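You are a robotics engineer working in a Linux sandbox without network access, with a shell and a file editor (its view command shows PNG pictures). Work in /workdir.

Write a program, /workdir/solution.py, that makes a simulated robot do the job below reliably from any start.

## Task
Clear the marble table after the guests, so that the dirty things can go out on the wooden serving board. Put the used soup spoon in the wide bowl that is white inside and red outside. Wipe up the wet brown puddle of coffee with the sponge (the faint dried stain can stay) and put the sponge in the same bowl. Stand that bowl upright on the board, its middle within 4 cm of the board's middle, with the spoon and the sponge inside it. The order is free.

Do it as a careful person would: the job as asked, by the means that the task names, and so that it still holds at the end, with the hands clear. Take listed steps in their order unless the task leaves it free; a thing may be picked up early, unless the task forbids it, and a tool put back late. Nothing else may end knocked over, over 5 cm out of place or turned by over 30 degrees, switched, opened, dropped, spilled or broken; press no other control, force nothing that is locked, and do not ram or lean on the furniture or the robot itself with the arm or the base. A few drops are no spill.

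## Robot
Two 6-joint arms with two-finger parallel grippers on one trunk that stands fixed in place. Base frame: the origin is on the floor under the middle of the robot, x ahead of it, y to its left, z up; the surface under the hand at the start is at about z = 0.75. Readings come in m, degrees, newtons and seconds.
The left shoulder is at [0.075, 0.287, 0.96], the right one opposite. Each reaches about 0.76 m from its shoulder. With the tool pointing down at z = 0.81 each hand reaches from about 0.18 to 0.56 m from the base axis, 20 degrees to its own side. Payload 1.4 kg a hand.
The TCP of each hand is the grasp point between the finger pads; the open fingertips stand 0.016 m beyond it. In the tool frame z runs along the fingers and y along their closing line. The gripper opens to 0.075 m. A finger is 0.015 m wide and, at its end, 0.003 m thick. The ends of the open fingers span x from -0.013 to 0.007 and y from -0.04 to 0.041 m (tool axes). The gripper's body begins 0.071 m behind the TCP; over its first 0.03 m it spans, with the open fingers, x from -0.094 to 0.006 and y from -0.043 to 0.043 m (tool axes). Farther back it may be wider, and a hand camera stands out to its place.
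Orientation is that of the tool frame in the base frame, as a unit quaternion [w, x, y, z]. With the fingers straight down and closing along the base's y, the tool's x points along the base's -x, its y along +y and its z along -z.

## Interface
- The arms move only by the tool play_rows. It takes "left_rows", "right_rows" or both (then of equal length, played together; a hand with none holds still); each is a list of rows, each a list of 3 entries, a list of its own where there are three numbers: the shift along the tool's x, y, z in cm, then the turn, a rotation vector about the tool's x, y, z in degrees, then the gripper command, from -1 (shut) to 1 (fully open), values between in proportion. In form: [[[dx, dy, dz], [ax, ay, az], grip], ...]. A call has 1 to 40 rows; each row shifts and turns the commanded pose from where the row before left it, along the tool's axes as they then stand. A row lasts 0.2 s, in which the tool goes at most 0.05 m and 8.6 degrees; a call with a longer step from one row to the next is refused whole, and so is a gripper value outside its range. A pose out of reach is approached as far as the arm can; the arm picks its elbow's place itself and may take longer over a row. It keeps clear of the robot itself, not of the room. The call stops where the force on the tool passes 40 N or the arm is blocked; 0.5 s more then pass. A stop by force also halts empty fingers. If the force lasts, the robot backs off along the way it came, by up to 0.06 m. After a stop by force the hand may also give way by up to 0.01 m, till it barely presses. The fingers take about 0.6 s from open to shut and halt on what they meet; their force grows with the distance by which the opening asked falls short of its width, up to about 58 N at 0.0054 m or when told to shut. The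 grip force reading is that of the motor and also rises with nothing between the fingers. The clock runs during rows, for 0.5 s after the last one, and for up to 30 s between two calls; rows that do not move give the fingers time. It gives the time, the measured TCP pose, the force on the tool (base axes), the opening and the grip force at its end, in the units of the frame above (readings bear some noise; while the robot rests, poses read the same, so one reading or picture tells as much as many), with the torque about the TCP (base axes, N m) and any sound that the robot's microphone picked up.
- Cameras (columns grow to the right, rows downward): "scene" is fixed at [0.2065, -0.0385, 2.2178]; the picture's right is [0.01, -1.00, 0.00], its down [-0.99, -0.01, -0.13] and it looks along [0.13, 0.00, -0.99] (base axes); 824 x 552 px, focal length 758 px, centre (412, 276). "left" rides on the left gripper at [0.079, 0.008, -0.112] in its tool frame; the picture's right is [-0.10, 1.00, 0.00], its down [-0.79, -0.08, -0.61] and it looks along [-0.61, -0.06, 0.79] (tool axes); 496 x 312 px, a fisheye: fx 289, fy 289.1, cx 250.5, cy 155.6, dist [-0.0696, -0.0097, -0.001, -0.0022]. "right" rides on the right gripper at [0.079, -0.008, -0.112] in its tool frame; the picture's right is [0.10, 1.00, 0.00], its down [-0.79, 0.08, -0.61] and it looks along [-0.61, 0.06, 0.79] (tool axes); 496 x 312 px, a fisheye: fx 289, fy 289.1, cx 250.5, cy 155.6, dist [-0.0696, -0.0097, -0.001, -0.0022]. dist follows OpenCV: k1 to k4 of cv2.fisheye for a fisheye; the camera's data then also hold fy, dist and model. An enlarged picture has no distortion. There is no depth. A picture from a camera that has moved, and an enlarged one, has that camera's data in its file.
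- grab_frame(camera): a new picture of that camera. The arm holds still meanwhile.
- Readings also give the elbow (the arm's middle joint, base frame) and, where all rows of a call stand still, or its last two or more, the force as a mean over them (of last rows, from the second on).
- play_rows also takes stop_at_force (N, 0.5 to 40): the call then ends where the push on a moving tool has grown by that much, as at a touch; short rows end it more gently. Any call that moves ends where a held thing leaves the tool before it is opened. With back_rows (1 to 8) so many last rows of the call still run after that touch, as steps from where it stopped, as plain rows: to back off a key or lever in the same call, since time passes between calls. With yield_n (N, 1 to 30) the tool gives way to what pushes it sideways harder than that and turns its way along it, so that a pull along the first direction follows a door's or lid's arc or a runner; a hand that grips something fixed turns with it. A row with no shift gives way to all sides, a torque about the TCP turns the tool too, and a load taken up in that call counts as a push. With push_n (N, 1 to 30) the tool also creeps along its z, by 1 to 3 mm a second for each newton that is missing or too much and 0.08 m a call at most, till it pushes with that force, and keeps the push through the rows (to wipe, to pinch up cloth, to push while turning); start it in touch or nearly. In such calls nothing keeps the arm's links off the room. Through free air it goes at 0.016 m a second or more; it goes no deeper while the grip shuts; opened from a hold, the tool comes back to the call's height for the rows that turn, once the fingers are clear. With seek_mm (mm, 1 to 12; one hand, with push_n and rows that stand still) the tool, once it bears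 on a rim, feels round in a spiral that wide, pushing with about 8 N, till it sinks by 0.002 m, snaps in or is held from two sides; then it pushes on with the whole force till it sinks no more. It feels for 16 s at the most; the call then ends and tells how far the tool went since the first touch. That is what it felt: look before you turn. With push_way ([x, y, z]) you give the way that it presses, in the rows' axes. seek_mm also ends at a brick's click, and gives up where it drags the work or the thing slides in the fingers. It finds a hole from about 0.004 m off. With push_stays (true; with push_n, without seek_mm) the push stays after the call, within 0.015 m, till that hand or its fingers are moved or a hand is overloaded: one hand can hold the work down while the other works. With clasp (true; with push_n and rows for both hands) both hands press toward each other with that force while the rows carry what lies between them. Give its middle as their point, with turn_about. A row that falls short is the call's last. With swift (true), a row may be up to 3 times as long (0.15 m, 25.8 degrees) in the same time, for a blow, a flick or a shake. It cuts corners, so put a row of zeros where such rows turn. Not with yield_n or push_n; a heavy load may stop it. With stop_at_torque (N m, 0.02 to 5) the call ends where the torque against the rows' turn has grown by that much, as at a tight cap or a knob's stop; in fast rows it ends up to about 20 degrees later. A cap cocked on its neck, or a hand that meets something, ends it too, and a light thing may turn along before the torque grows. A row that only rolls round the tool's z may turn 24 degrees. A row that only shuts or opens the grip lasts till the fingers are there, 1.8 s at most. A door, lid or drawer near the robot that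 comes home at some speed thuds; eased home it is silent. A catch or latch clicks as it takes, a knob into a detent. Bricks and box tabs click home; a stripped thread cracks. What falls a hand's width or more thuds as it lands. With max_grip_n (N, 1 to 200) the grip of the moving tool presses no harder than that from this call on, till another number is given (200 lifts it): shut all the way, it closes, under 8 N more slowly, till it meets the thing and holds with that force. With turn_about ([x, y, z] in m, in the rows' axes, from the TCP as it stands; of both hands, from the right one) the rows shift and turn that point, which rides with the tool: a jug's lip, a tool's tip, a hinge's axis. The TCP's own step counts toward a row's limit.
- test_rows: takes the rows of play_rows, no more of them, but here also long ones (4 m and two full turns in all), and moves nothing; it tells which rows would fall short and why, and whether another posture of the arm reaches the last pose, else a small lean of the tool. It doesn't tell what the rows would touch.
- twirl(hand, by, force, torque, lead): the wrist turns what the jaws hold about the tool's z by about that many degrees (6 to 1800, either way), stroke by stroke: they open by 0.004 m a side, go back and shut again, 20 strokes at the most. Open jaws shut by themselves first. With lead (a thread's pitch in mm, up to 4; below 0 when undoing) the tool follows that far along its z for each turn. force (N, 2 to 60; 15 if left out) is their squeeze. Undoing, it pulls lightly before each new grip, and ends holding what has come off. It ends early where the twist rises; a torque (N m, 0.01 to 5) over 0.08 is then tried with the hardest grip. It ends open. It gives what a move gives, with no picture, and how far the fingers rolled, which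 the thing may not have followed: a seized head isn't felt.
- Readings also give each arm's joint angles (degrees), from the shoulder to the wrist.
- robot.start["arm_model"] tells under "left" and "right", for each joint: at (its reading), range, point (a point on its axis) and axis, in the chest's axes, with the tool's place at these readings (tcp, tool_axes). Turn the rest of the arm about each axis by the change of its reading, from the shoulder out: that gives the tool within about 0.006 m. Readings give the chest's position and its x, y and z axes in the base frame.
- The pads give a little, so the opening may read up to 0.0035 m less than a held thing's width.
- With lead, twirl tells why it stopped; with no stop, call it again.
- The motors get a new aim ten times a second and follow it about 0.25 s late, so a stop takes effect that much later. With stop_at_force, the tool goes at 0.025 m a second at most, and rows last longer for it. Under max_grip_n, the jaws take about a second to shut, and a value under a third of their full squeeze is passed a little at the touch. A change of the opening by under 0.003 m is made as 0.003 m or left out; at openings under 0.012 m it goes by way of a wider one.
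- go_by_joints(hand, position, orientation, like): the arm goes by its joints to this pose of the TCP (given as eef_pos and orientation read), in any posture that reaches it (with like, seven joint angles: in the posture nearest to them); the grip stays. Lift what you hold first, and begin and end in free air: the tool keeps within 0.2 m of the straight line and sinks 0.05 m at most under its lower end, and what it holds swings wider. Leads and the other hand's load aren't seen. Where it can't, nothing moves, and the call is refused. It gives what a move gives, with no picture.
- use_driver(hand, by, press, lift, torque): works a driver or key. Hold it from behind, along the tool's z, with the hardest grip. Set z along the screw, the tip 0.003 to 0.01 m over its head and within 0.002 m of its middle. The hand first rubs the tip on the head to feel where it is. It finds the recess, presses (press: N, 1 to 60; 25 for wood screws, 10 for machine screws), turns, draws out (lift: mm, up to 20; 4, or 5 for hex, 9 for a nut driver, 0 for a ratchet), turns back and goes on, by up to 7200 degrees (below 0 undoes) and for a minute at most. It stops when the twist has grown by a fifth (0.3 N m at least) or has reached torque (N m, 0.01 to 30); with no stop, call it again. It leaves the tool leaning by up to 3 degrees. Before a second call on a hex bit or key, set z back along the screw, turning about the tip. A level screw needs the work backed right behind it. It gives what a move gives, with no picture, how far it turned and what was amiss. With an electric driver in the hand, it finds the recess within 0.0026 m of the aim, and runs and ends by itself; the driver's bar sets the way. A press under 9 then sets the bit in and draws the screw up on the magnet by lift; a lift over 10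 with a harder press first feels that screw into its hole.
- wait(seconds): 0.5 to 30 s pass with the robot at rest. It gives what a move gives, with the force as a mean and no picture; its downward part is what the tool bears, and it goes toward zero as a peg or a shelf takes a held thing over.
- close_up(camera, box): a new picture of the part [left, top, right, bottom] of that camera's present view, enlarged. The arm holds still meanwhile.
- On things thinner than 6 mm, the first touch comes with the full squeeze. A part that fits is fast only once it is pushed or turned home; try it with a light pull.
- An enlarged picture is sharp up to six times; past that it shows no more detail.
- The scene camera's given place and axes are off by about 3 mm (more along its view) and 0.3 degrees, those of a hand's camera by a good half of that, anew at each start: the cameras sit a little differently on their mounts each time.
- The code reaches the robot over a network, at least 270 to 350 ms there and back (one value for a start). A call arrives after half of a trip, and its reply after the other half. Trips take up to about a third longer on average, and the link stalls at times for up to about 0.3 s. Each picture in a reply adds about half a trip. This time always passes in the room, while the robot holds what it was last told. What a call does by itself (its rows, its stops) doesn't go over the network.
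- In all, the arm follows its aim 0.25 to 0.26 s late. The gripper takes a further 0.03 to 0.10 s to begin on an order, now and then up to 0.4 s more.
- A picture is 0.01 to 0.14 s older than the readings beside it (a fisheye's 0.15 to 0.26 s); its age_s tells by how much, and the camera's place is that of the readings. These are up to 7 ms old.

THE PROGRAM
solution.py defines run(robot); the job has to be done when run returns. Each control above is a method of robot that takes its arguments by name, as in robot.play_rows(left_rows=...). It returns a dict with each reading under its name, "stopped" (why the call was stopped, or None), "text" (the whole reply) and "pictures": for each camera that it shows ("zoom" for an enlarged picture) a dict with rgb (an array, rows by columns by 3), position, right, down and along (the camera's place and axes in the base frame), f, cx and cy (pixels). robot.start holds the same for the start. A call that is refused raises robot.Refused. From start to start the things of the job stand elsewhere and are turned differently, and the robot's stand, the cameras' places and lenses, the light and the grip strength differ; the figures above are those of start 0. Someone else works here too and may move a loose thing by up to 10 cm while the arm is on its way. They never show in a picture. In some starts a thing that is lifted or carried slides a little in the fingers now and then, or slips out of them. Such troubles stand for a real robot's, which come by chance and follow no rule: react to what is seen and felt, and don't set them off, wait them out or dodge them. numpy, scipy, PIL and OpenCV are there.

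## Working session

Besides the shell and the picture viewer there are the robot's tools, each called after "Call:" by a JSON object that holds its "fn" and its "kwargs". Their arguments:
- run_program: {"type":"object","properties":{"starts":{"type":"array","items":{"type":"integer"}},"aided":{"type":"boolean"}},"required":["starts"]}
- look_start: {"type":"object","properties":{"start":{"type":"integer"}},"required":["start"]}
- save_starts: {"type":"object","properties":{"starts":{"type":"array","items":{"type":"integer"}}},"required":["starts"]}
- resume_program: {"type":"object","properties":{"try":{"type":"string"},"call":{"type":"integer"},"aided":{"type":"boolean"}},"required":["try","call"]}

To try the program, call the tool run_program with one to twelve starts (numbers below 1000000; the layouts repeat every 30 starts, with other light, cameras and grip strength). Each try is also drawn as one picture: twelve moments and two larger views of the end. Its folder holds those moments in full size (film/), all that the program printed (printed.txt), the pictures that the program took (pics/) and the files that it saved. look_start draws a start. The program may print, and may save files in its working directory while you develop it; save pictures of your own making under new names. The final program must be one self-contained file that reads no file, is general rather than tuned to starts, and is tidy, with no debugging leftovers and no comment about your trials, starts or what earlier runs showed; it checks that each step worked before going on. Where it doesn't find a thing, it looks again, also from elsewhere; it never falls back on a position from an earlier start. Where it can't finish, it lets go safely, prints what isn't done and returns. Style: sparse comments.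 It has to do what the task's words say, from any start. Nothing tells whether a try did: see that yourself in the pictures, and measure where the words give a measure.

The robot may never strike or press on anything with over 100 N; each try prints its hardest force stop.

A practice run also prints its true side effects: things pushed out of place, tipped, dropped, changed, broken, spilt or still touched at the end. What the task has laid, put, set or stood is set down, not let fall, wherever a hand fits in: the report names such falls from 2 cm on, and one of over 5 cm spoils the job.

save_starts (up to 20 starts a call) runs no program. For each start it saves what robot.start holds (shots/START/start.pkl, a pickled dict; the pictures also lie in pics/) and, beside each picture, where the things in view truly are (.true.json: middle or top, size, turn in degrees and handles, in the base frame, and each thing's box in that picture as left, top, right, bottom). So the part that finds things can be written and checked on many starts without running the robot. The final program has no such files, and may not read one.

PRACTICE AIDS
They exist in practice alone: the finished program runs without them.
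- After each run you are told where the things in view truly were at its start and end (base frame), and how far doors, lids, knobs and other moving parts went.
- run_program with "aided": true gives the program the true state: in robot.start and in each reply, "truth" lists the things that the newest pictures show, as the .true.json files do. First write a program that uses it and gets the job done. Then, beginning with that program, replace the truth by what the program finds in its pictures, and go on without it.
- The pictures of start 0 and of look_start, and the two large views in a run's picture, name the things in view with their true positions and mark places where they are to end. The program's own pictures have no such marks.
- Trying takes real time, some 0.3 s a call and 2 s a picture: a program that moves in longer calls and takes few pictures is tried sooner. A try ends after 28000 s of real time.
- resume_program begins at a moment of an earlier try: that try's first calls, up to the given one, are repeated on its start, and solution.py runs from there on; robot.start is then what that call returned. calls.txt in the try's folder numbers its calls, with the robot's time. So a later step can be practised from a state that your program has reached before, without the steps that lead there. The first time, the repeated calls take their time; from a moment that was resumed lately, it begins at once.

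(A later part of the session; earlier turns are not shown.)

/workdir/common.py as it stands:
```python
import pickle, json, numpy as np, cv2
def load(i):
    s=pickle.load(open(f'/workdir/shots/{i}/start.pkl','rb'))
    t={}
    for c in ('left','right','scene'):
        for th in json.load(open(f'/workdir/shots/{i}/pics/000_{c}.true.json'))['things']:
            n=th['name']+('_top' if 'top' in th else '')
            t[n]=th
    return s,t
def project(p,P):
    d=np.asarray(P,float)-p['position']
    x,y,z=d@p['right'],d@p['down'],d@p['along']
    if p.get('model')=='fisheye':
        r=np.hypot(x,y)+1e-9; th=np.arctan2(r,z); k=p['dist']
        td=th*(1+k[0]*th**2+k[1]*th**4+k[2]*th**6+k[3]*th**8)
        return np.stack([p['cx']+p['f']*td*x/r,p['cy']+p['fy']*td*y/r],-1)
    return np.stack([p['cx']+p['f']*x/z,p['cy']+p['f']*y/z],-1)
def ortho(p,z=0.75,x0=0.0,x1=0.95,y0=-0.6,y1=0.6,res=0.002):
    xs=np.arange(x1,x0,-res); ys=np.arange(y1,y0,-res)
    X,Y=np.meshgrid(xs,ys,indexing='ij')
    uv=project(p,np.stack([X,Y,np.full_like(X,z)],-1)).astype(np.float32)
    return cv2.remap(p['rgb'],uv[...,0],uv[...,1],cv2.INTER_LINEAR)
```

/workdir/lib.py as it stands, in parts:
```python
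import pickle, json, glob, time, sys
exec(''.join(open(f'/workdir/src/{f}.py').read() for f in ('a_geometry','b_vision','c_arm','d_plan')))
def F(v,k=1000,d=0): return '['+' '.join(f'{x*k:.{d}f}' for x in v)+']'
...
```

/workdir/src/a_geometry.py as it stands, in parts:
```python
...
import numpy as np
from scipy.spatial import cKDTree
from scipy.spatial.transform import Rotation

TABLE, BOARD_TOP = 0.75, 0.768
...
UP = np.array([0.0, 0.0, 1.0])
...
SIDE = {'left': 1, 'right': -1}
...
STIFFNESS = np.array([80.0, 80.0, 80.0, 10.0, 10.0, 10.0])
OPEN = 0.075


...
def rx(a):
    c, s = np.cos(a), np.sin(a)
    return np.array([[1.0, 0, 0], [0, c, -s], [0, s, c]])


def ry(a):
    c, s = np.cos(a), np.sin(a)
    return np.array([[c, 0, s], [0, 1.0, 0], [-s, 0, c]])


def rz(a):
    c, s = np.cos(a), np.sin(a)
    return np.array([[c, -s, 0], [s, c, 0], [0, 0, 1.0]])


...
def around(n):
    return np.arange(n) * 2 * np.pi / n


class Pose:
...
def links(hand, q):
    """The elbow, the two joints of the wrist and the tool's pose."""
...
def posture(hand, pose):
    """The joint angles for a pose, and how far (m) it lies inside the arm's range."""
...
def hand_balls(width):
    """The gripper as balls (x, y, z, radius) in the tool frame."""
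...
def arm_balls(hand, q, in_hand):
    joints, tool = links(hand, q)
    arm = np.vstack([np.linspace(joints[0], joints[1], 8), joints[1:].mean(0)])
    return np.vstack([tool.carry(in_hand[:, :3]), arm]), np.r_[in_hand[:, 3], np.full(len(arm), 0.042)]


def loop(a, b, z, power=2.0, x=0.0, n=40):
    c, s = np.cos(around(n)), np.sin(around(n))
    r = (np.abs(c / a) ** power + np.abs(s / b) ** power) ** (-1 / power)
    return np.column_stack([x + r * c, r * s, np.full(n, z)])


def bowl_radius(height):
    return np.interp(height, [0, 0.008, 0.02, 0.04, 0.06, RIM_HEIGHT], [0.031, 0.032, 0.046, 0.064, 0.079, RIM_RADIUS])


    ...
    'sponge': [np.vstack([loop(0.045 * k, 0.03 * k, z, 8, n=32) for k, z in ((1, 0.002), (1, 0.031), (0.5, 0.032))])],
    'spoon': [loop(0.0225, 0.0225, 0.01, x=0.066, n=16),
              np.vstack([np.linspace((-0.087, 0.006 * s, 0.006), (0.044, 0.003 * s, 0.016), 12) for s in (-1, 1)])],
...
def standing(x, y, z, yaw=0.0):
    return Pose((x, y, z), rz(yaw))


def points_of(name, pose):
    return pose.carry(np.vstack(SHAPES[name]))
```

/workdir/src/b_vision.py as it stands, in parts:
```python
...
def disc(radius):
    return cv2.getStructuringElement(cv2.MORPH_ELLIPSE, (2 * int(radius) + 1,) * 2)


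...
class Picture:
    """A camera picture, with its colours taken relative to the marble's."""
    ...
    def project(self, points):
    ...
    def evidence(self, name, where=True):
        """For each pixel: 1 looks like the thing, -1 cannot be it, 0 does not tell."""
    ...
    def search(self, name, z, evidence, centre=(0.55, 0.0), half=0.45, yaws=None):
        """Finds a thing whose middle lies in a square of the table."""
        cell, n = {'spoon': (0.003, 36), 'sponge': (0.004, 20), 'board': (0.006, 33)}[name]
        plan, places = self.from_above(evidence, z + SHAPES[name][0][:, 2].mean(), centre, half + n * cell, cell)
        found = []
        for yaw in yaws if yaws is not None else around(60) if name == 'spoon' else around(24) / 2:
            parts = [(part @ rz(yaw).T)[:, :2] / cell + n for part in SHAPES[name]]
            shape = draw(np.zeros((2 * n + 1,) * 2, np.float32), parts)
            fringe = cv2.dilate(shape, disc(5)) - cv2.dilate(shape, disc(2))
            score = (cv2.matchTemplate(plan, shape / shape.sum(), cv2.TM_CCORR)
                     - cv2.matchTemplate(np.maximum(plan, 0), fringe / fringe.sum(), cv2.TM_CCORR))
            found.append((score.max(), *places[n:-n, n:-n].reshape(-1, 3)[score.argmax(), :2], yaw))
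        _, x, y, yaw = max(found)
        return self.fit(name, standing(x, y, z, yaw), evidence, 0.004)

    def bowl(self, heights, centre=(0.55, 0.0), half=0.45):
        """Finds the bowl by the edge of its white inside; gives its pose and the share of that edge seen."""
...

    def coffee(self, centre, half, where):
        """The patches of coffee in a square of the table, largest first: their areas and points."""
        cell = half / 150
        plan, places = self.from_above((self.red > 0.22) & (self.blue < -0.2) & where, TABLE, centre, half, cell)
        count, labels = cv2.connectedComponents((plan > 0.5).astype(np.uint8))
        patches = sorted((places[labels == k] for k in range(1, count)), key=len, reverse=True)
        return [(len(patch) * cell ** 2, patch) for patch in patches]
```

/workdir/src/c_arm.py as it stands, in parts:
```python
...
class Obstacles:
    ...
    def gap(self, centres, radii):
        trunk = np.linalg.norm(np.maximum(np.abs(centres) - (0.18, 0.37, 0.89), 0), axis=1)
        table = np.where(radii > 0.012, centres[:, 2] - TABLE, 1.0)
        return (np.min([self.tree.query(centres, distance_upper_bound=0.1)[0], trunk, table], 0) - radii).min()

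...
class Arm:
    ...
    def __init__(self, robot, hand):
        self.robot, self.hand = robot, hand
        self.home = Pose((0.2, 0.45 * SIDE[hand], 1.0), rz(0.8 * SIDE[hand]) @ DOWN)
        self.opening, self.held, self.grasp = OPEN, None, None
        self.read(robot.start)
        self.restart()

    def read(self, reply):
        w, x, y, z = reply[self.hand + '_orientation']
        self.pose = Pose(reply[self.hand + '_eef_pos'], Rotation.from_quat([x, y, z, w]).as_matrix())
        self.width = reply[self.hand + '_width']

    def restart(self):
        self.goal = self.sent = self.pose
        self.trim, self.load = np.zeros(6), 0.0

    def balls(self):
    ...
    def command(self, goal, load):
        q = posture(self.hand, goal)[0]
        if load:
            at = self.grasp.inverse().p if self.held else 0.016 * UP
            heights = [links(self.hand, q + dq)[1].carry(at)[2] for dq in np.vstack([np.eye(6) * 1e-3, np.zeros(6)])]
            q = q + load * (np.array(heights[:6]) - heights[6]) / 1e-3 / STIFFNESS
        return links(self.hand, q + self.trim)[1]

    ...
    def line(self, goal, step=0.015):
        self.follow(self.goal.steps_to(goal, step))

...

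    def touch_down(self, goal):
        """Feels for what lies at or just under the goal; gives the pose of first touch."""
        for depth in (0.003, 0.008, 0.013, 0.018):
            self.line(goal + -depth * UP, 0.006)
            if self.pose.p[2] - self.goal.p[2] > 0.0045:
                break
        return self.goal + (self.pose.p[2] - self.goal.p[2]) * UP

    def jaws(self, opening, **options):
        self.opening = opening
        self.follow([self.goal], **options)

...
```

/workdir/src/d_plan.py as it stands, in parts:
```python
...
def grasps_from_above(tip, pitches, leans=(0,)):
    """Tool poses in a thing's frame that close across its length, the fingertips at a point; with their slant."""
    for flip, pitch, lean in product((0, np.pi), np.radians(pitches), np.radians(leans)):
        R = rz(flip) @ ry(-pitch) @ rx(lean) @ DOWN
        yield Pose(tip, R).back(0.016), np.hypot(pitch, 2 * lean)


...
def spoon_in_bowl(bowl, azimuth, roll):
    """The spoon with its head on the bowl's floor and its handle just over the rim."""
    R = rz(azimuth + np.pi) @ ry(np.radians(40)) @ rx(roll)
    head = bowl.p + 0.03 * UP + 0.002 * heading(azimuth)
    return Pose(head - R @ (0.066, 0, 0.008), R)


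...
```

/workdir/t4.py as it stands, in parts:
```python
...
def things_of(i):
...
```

View /workdir/view/z.png

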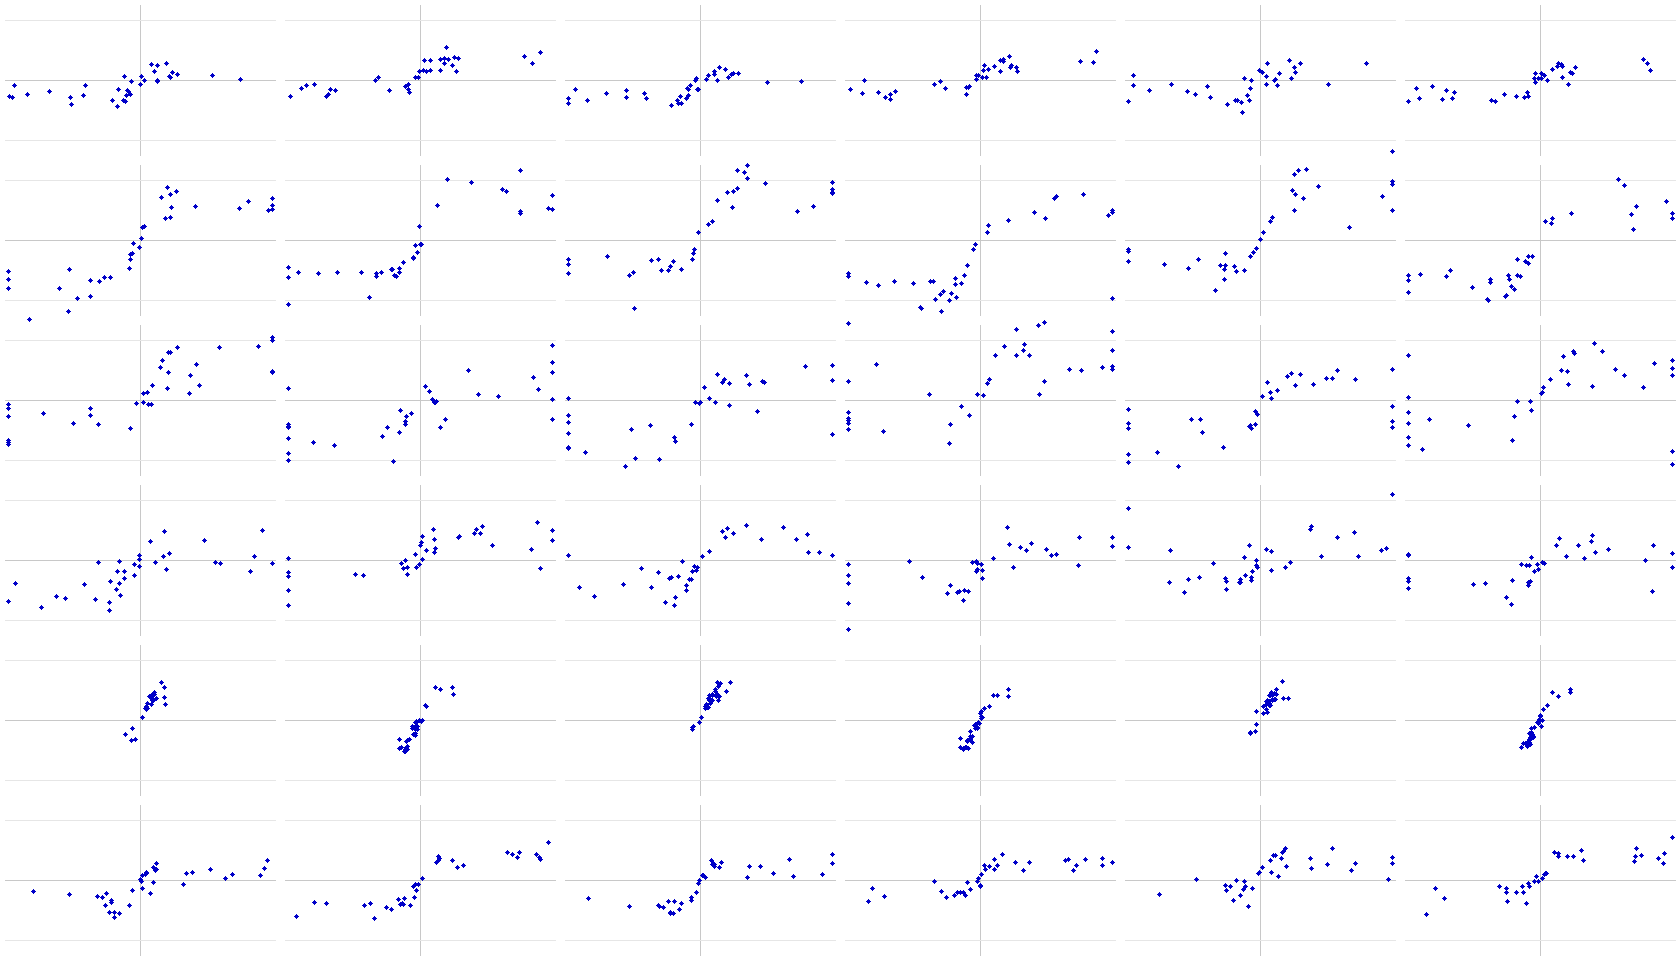

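```bash
cd /workdir && cp -r src dev/src_v1 && python3 - <<'EOF'
import re
def sub(path, old, new):
    s = open(path).read(); assert s.count(old) == 1, (path, old, s.count(old)); open(path, 'w').write(s.replace(old, new))
a, b, c, d = ['src/' + n + '.py' for n in ('a_geometry', 'b_vision', 'c_arm', 'd_plan')]
sub(a, "OPEN = 0.075\n", "FRICTION = np.radians([0.2, 0.62, 0.42, 0.28, 0.4, 0.26])\nOPEN = 0.075\n")
sub(a, "from scipy.spatial import cKDTree\n", "from scipy.ndimage import median_filter, uniform_filter1d\nfrom scipy.spatial import cKDTree\n")
sub(a, "    'spoon': [loop(", "    'sponge on edge': [np.vstack([loop(0.045, 0.016, z, 8, n=32) for z in (0.002, 0.059)])],\n    'spoon': [loop(")
sub(b, "cell, n = {'spoon': (0.003, 36), 'sponge': (0.004, 20), 'board': (0.006, 33)}[name]",
       "cell, n = {'spoon': (0.003, 36), 'board': (0.006, 33)}.get(name, (0.004, 20))")
sub(b, "    def coffee(self", '''    def handle(self, bowl):
        """The direction in which a narrow thing crosses the bowl's white wall, and its contrast."""
        rings = [loop(bowl_radius(h), bowl_radius(h), h, n=180) for h in np.linspace(0.045, 0.074, 10)]
        at = self.project(bowl.p + np.array(rings)).astype(np.float32)
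        sponge = cv2.dilate((self.evidence('sponge') > 0).astype(np.uint8), disc(8))
        light, hidden = (cv2.remap(image, at[..., 0], at[..., 1], cv2.INTER_LINEAR) for image in (self.light, sponge))
        odd = np.abs(light - median_filter(light, (1, 21), mode='wrap')) * (hidden == 0)
        contrast = np.percentile(uniform_filter1d(odd, 5, mode='wrap'), 65, axis=0)
        return around(180)[contrast.argmax()], contrast.max()

    def coffee(self''')
sub(c, "        self.opening, self.held, self.grasp = OPEN, None, None\n", "        self.opening, self.held, self.grasp, self.source = OPEN, None, None, None\n")
sub(c, "        self.trim, self.load = np.zeros(6), 0.0\n", "        self.q, self.sense = posture(self.hand, self.pose)[0], np.zeros(6)\n        self.trim, self.load = np.zeros(6), 0.0\n")
sub(c, "        q = posture(self.hand, goal)[0]\n        if load:", "        q = posture(self.hand, goal)[0]\n        self.q, self.sense = q, np.clip(self.sense + (q - self.q) / 0.002, -1, 1)\n        if load:")
sub(c, "links(self.hand, q + self.trim)[1]", "links(self.hand, q + self.sense * FRICTION + self.trim)[1]")
s = open(c).read()
i, j = s.index("    def touch_down"), s.index("    def jaws")
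s = s[:i] + '''    def touch_down(self, goal, above, below):
        """Feels downward for what should lie at the goal; gives the pose of first touch."""
        for height in np.arange(above, -below, -0.006):
            self.line(goal + height * UP, 0.006)
            if self.pose.p[2] - self.goal.p[2] > 0.0055 + 0.15 * max(height, 0):
                break
        return self.goal + (self.pose.p[2] - self.goal.p[2]) * UP

''' + s[j:]
open(c, 'w').write(s)
EOF
cat > t8.py <<'EOF'
from lib import *
for run in sys.argv[1:]:
    fr=pickle.load(open(run+'/frames.pkl','rb'))
    for f in fr:
        if f['who'][0]=='enlarged' and 'bowl' in f['things']:
            P=Picture(f['cam']); bowl=Pose(*f['things']['bowl'])
            c=P.project(bowl.p+.07*UP)
            if np.abs(c/np.array(P.rgb.shape[1::-1])-.5).max()<.1:
                b2,sh=P.bowl([bowl.p[2]],bowl.p,.01)
                az,k=P.handle(b2); T=f['truth'].get('spoon')
                print(run,f['n'],F(b2.p-bowl.p),round(sh,2),round(np.degrees(az)),round(k,3),T and (T['centre'][2],(T['yaw']+180)%360))
EOF
python3 t8.py runs/013_start7 runs/013_start19; cat t4.py
```

```text
import time
from common import load
exec(''.join(open(f'src/{f}.py').read() for f in ('a_geometry','b_vision','c_arm','d_plan')))
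def things_of(i):
    s,t=load(i); T={}
    for name,key in (('bowl','noodle bowl'),('board','wooden serving board'),('sponge','sponge'),('spoon','soup spoon')):
        v=t[key]
        if name=='sponge':
            k=np.array(v['corners'])[:,:2]; d=max((k[1]-k[0],k[2]-k[1]),key=np.linalg.norm); y=np.arctan2(d[1],d[0])
        else: y=np.radians(v['yaw'])
        T[name]=standing(*v['centre'][:2],TABLE,y if name!='bowl' else 0)
    return T
if __name__=='__main__':
  for i in range(20):
    T=things_of(i); t0=time.time()
    b=plan_bowl(T,(*T['board'].p[:2],BOARD_TOP))
    s0=plan_spoon(T,T['bowl'])
    g0=best_of(sponge_grasps(T,T['sponge']))
    T0=dict(T,spoon=s0[3]) if s0[3] else T
    p0=max(plan_sponge_in_bowl(T0,h,g)[0] for h in SIDE for g,_ in grasps_from_above((0,0,.011),(0,15,30)))
    T1=dict(T,bowl=standing(*T['board'].p[:2],BOARD_TOP))
    s1=plan_spoon(T1,T1['bowl'])
    g1=best_of(sponge_grasps(T1,T['sponge']))
    T1=dict(T1,spoon=s1[3]) if s1[3] else T1
    p1=max(plan_sponge_in_bowl(T1,h,g)[0] for h in SIDE for g,_ in grasps_from_above((0,0,.011),(0,15,30)))
    print(f"{i:2d} bowl {b[0]:.2f} {b[1]} | in place r{min(apart(foot(h),T['bowl'].p) for h in SIDE):.2f}: spoon {s0[0]:.2f} {s0[1]} spongegrasp {g0[0]:.2f} put {p0:.2f} | on board r{apart(foot('right'),T['board'].p):.2f}: spoon {s1[0]:.2f} {s1[1]} grasp {g1[0]:.2f} {g1[1]} put {p1:.2f} {time.time()-t0:.1f}s")
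```

```bash
cd /workdir && sed -i "s/f\['who'\]\[0\]=='enlarged'/f['cam']['f']>1500/" t8.py && python3 t8.py runs/013_start7 runs/013_start19; sed -i 's/np.radians(40)) @ rx(roll)/np.radians(45)) @ rx(roll)/; s/head = bowl.p + 0.03 \* UP/head = bowl.p + 0.024 * UP/' src/d_plan.py; python3 t4.py
```

```text
runs/013_start7 5 [0 2 0] 0.85 346 0.01 (0.759, 270.0)
runs/013_start7 30 [0 0 0] 0.87 336 0.014 (0.759, 270.0)
runs/013_start7 49 [0 0 0] 0.87 336 0.013 (0.759, 271.0)
runs/013_start7 76 [0 0 0] 0.86 82 0.258 (0.83, 77.0)
runs/013_start7 109 [0 0 0] 0.85 82 0.25 (0.83, 77.0)
runs/013_start7 136 [0 0 0] 0.85 82 0.255 (0.83, 77.0)
runs/013_start19 5 [2 0 0] 0.9 326 0.016 (0.759, 231.0)
runs/013_start19 31 [0 0 0] 0.92 16 0.021 (0.759, 231.0)
runs/013_start19 58 [0 0 0] 0.9 296 0.459 (0.831, 294.0)
 0 bowl 0.98 right | in place r0.61: spoon 0.04 right spongegrasp -2.14 put 0.81 | on board r0.47: spoon 0.45 right grasp -2.14 left put 0.88 0.7s
 1 bowl 0.98 right | in place r0.64: spoon -0.50 right spongegrasp -2.09 put 0.57 | on board r0.39: spoon 0.97 right grasp -2.09 left put 0.92 0.7s
 2 bowl 0.99 right | in place r0.57: spoon 0.06 right spongegrasp -0.03 put 0.81 | on board r0.47: spoon 0.45 right grasp -0.03 left put 0.88 0.6s
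 3 bowl 0.99 right | in place r0.58: spoon 0.35 left spongegrasp 0.38 put 0.74 | on board r0.36: spoon 0.95 right grasp 0.87 left put 0.82 0.7s
 4 bowl 0.97 right | in place r0.62: spoon -0.06 right spongegrasp -2.05 put 0.65 | on board r0.46: spoon 0.97 right grasp -2.05 left put 0.92 0.6s
 5 bowl 0.95 right | in place r0.65: spoon -0.50 left spongegrasp 0.58 put 0.53 | on board r0.50: spoon 0.74 right grasp 0.58 left put 0.82 0.5s
 6 bowl 0.96 right | in place r0.49: spoon 0.91 left spongegrasp 0.93 put 0.85 | on board r0.58: spoon 0.36 right grasp 0.93 left put 0.77 0.7s
 7 bowl 0.99 right | in place r0.57: spoon 0.27 left spongegrasp 0.87 put 0.86 | on board r0.37: spoon 0.74 right grasp 0.93 left put 0.85 0.7s
 8 bowl 0.97 right | in place r0.59: spoon 0.16 left spongegrasp 0.87 put 0.76 | on board r0.46: spoon 0.45 right grasp 0.87 left put 0.88 0.6s
 9 bowl 0.97 right | in place r0.56: spoon 0.45 right spongegrasp -2.06 put 0.82 | on board r0.35: spoon 0.53 right grasp -2.06 left put 0.92 0.8s
10 bowl 1.00 right | in place r0.49: spoon 0.91 right spongegrasp -2.16 put 0.85 | on board r0.35: spoon 0.95 right grasp -2.16 right put 0.82 0.7s
11 bowl 0.97 right | in place r0.59: spoon 0.04 left spongegrasp 0.55 put 0.81 | on board r0.46: spoon 0.97 right grasp 0.55 left put 0.92 0.7s
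12 bowl 0.93 right | in place r0.56: spoon 0.62 left spongegrasp 1.00 put 0.83 | on board r0.70: spoon -0.59 right grasp 1.00 left put 0.00 0.6s
13 bowl 0.98 right | in place r0.62: spoon 0.04 left spongegrasp 0.63 put 0.74 | on board r0.39: spoon 0.33 right grasp 0.63 left put 0.82 0.7s
14 bowl 0.99 right | in place r0.53: spoon 0.62 right spongegrasp 0.87 put 0.88 | on board r0.48: spoon 0.73 right grasp 0.87 left put 0.92 0.7s
15 bowl 0.96 right | in place r0.66: spoon -0.50 left spongegrasp -0.02 put 0.36 | on board r0.51: spoon 0.62 right grasp -0.02 left put 0.84 0.5s
16 bowl 0.97 right | in place r0.56: spoon 0.45 left spongegrasp -2.13 put 0.81 | on board r0.49: spoon 0.97 right grasp -2.13 left put 0.92 0.8s
17 bowl 0.98 right | in place r0.60: spoon 0.15 right spongegrasp -2.09 put 0.76 | on board r0.34: spoon 0.95 right grasp -2.09 left put 0.82 0.7s
18 bowl 0.96 right | in place r0.58: spoon 0.37 left spongegrasp 0.87 put 0.81 | on board r0.52: spoon 0.74 right grasp 0.93 left put 0.88 0.7s
19 bowl 1.00 right | in place r0.57: spoon 0.44 left spongegrasp 0.93 put 0.74 | on board r0.35: spoon 0.95 right grasp 0.93 left put 0.82 0.8s
```

```bash
cd /workdir && cat > t9.py <<'EOF'
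from t4 import *
def sib(bowl, azimuth, slope, roll):
    R = rz(azimuth + np.pi) @ ry(np.radians(slope)) @ rx(roll)
    return Pose(bowl.p + 0.024 * UP - R @ (0.066, 0, 0.008), R)
def plan(things,bowl,xs,slopes):
    lying, inside = Obstacles(things, ['spoon']), Obstacles({'bowl': bowl})
    wide, narrow = hand_balls(SPOON_JAWS), hand_balls(0.028)
    plans=[]
    for hand,x,p in product(SIDE,xs,(-30,-20,-10,0,10,20,30)):
      for k,(grasp,slant) in enumerate(grasps_from_above((x,0,.001),(p,))):
        ease = min(lying.ease(hand, things['spoon'] @ grasp + h * UP, wide) for h in (0, 0.05))
        for az,slope,roll in product(around(16),slopes,(0,-.35,.35)) if ease>0 else ():
            there=sib(bowl,az,slope,roll)
            m=posture(hand,there@grasp)[1]
            if m>0:
                ends=min(inside.ease(hand, there @ grasp + h * UP, narrow) for h in (0, 0.08))
                plans.append((round(min(ease,ends)-.2*slant-.3*abs(roll)-5*(-.02-x),2),hand[0],'x',x,'flip',k,'p',p,'sl',slope,'roll',roll,'pick',round(ease,2),'ends',round(ends,2),'m',round(m,3)))
    return max(plans,default=None)
for i in range(20):
    T=things_of(i); T1=dict(T,bowl=standing(*T['board'].p[:2],BOARD_TOP))
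    print(i,*plan(T1,T1['bowl'],(-.02,),(45,)),'|',*plan(T1,T1['bowl'],(-.02,-.04),(42,50)))
EOF
python3 t9.py
```

```text
0 0.43 r x -0.02 flip 1 p 0 sl 45 roll 0 pick 1.0 ends 0.43 m 0.139 | 0.72 r x -0.04 flip 1 p 0 sl 50 roll 0 pick 0.94 ends 0.82 m 0.146
1 0.97 r x -0.02 flip 1 p -10 sl 45 roll 0 pick 1.0 ends 1.0 m 0.169 | 0.97 r x -0.02 flip 1 p -10 sl 50 roll 0 pick 1.0 ends 1.0 m 0.194
2 0.43 r x -0.02 flip 1 p 0 sl 45 roll 0 pick 0.57 ends 0.43 m 0.134 | 0.57 r x -0.02 flip 1 p 0 sl 42 roll 0 pick 0.57 ends 0.7 m 0.12
3 0.97 r x -0.02 flip 0 p 10 sl 45 roll 0 pick 1.0 ends 1.0 m 0.114 | 0.93 r x -0.02 flip 0 p 20 sl 50 roll 0 pick 1.0 ends 1.0 m 0.109
4 0.97 r x -0.02 flip 1 p -10 sl 45 roll 0 pick 1.0 ends 1.0 m 0.101 | 0.97 r x -0.02 flip 1 p -10 sl 50 roll 0 pick 1.0 ends 1.0 m 0.126
5 0.66 r x -0.02 flip 0 p 0 sl 45 roll 0 pick 1.0 ends 0.66 m 0.05 | 0.81 r x -0.02 flip 0 p 0 sl 42 roll 0 pick 1.0 ends 0.81 m 0.05
6 0.36 r x -0.02 flip 0 p 20 sl 45 roll -0.35 pick 0.94 ends 0.54 m 0.023 | 0.45 r x -0.02 flip 0 p 10 sl 42 roll -0.35 pick 1.0 ends 0.59 m 0.028
7 0.66 r x -0.02 flip 0 p 0 sl 45 roll 0 pick 0.78 ends 0.66 m 0.134 | 0.78 r x -0.02 flip 0 p 0 sl 42 roll 0 pick 0.78 ends 0.86 m 0.091
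8 0.43 r x -0.02 flip 1 p 0 sl 45 roll 0 pick 0.67 ends 0.43 m 0.141 | 0.67 r x -0.02 flip 1 p 0 sl 42 roll 0 pick 0.67 ends 0.7 m 0.127
9 0.53 r x -0.02 flip 1 p -10 sl 45 roll 0 pick 0.56 ends 1.0 m 0.198 | 0.72 r x -0.04 flip 1 p 0 sl 50 roll 0 pick 0.89 ends 0.82 m 0.152
10 0.97 r x -0.02 flip 0 p 10 sl 45 roll 0 pick 1.0 ends 1.0 m 0.127 | 0.93 r x -0.02 flip 0 p 20 sl 50 roll 0 pick 1.0 ends 1.0 m 0.121
11 0.97 r x -0.02 flip 1 p -10 sl 45 roll 0 pick 1.0 ends 1.0 m 0.098 | 0.97 r x -0.02 flip 1 p -10 sl 50 roll 0 pick 1.0 ends 1.0 m 0.124
12 -0.51 r x -0.02 flip 1 p 30 sl 45 roll 0 pick 1.0 ends -0.41 m 0.01 | -0.55 r x -0.02 flip 1 p 20 sl 50 roll 0.35 pick 1.0 ends -0.38 m 0.017
13 0.33 r x -0.02 flip 1 p 0 sl 45 roll 0 pick 0.33 ends 0.43 m 0.195 | 0.33 r x -0.02 flip 1 p 0 sl 42 roll 0 pick 0.33 ends 0.7 m 0.196
14 0.73 r x -0.02 flip 1 p -10 sl 45 roll 0 pick 0.76 ends 1.0 m 0.087 | 0.73 r x -0.02 flip 1 p -10 sl 50 roll 0 pick 0.76 ends 1.0 m 0.112
15 0.62 r x -0.02 flip 0 p 20 sl 45 roll 0.35 pick 1.0 ends 0.79 m 0.083 | 0.79 r x -0.02 flip 0 p 30 sl 50 roll 0.35 pick 1.0 ends 1.0 m 0.08
16 0.97 r x -0.02 flip 1 p -10 sl 45 roll 0 pick 1.0 ends 1.0 m 0.073 | 0.97 r x -0.02 flip 1 p -10 sl 50 roll 0 pick 1.0 ends 1.0 m 0.098
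17 0.97 r x -0.02 flip 0 p 10 sl 45 roll 0 pick 1.0 ends 1.0 m 0.112 | 0.93 r x -0.02 flip 0 p 20 sl 50 roll 0 pick 1.0 ends 1.0 m 0.107
18 0.71 r x -0.02 flip 1 p -10 sl 45 roll 0.35 pick 1.0 ends 0.85 m 0.091 | 0.97 r x -0.02 flip 1 p -10 sl 50 roll 0 pick 1.0 ends 1.0 m 0.071
19 0.97 r x -0.02 flip 0 p 10 sl 45 roll 0 pick 1.0 ends 1.0 m 0.131 | 0.93 r x -0.02 flip 0 p 20 sl 50 roll 0 pick 1.0 ends 1.0 m 0.127
```

```bash
cd /workdir && cat > t10.py <<'EOF'
from t4 import *
for i in (2,7,8,9,13,14):
    T=things_of(i); T1=dict(T,bowl=standing(*T['board'].p[:2],BOARD_TOP))
    print(i,{k:(F(v.p[:2]),round(np.degrees(v.yaw))) for k,v in T.items()})
    wide=hand_balls(SPOON_JAWS)
    for hand in SIDE:
      for g,s in grasps_from_above((-.02,0,.001),(0,)):
        P=T['spoon']@g; q,m=posture(hand,P); c,r=arm_balls(hand,q,wide)
        gaps={n:round(1000*(cKDTree(points_of(n,T1[n])).query(c)[0]-r).min()) for n in ('bowl','board','sponge')}
        print('  ',hand,round(m,3),gaps,'none',round(1000*Obstacles({}).gap(c,r)))
EOF
python3 t10.py
```

```text
Traceback (most recent call last):
  File "/workdir/t10.py", line 4, in <module>
    print(i,{k:(F(v.p[:2]),round(np.degrees(v.yaw))) for k,v in T.items()})
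                ^
NameError: name 'F' is not defined
```

```bash
cd /workdir && sed -i '1a from lib import F' t10.py && python3 t10.py
```

```text
2 {'bowl': ('[555 19]', 0), 'board': ('[528 -264]', -1), 'sponge': ('[630 207]', 113), 'spoon': ('[313 -25]', -12)}
   left 0.103 {'bowl': 145, 'board': 139, 'sponge': 284} none 7
   left -0.054 {'bowl': 158, 'board': 180, 'sponge': 309} none 13
   right 0.147 {'bowl': 145, 'board': 139, 'sponge': 284} none 7
   right 0.023 {'bowl': 158, 'board': 180, 'sponge': 309} none 13
7 {'bowl': ('[553 24]', 0), 'board': ('[414 -205]', 171), 'sponge': ('[533 215]', 138), 'spoon': ('[411 25]', 90)}
   left -0.026 {'bowl': 22, 'board': 108, 'sponge': 125} none 44
   left 0.046 {'bowl': 21, 'board': 70, 'sponge': 156} none 44
   right 0.039 {'bowl': 22, 'board': 108, 'sponge': 125} none 44
   right -0.03 {'bowl': 21, 'board': 70, 'sponge': 156} none 44
8 {'bowl': ('[576 -19]', 0), 'board': ('[520 -247]', 171), 'sponge': ('[618 199]', 14), 'spoon': ('[398 5]', -89)}
   left 0.069 {'bowl': 103, 'board': 117, 'sponge': 194} none 44
   left -0.026 {'bowl': 109, 'board': 140, 'sponge': 156} none 44
   right -0.037 {'bowl': 103, 'board': 117, 'sponge': 194} none 44
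   right 0.034 {'bowl': 109, 'board': 140, 'sponge': 156} none 44
9 {'bowl': ('[540 -20]', 0), 'board': ('[404 -256]', 12), 'sponge': ('[654 158]', 44), 'spoon': ('[391 -6]', -79)}
   left 0.063 {'bowl': 78, 'board': 119, 'sponge': 209} none 44
   left -0.071 {'bowl': 74, 'board': 139, 'sponge': 192} none 44
   right 0.0 {'bowl': 78, 'board': 119, 'sponge': 209} none 44
   right 0.055 {'bowl': 74, 'board': 139, 'sponge': 192} none 44
13 {'bowl': ('[602 -2]', 0), 'board': ('[448 -256]', -172), 'sponge': ('[597 299]', 61), 'spoon': ('[381 59]', 165)}
   left -0.135 {'bowl': 176, 'board': 195, 'sponge': 222} none 44
   left 0.072 {'bowl': 150, 'board': 171, 'sponge': 201} none 44
   right 0.013 {'bowl': 176, 'board': 195, 'sponge': 222} none 44
   right 0.02 {'bowl': 150, 'board': 171, 'sponge': 201} none 44
14 {'bowl': ('[540 -70]', 0), 'board': ('[534 -349]', -17), 'sponge': ('[553 216]', 46), 'spoon': ('[305 29]', -87)}
   left 0.149 {'bowl': 265, 'board': 239, 'sponge': 212} none 44
   left -0.054 {'bowl': 270, 'board': 253, 'sponge': 178} none 44
   right -0.07 {'bowl': 265, 'board': 239, 'sponge': 212} none 44
   right 0.072 {'bowl': 270, 'board': 253, 'sponge': 178} none 44
```

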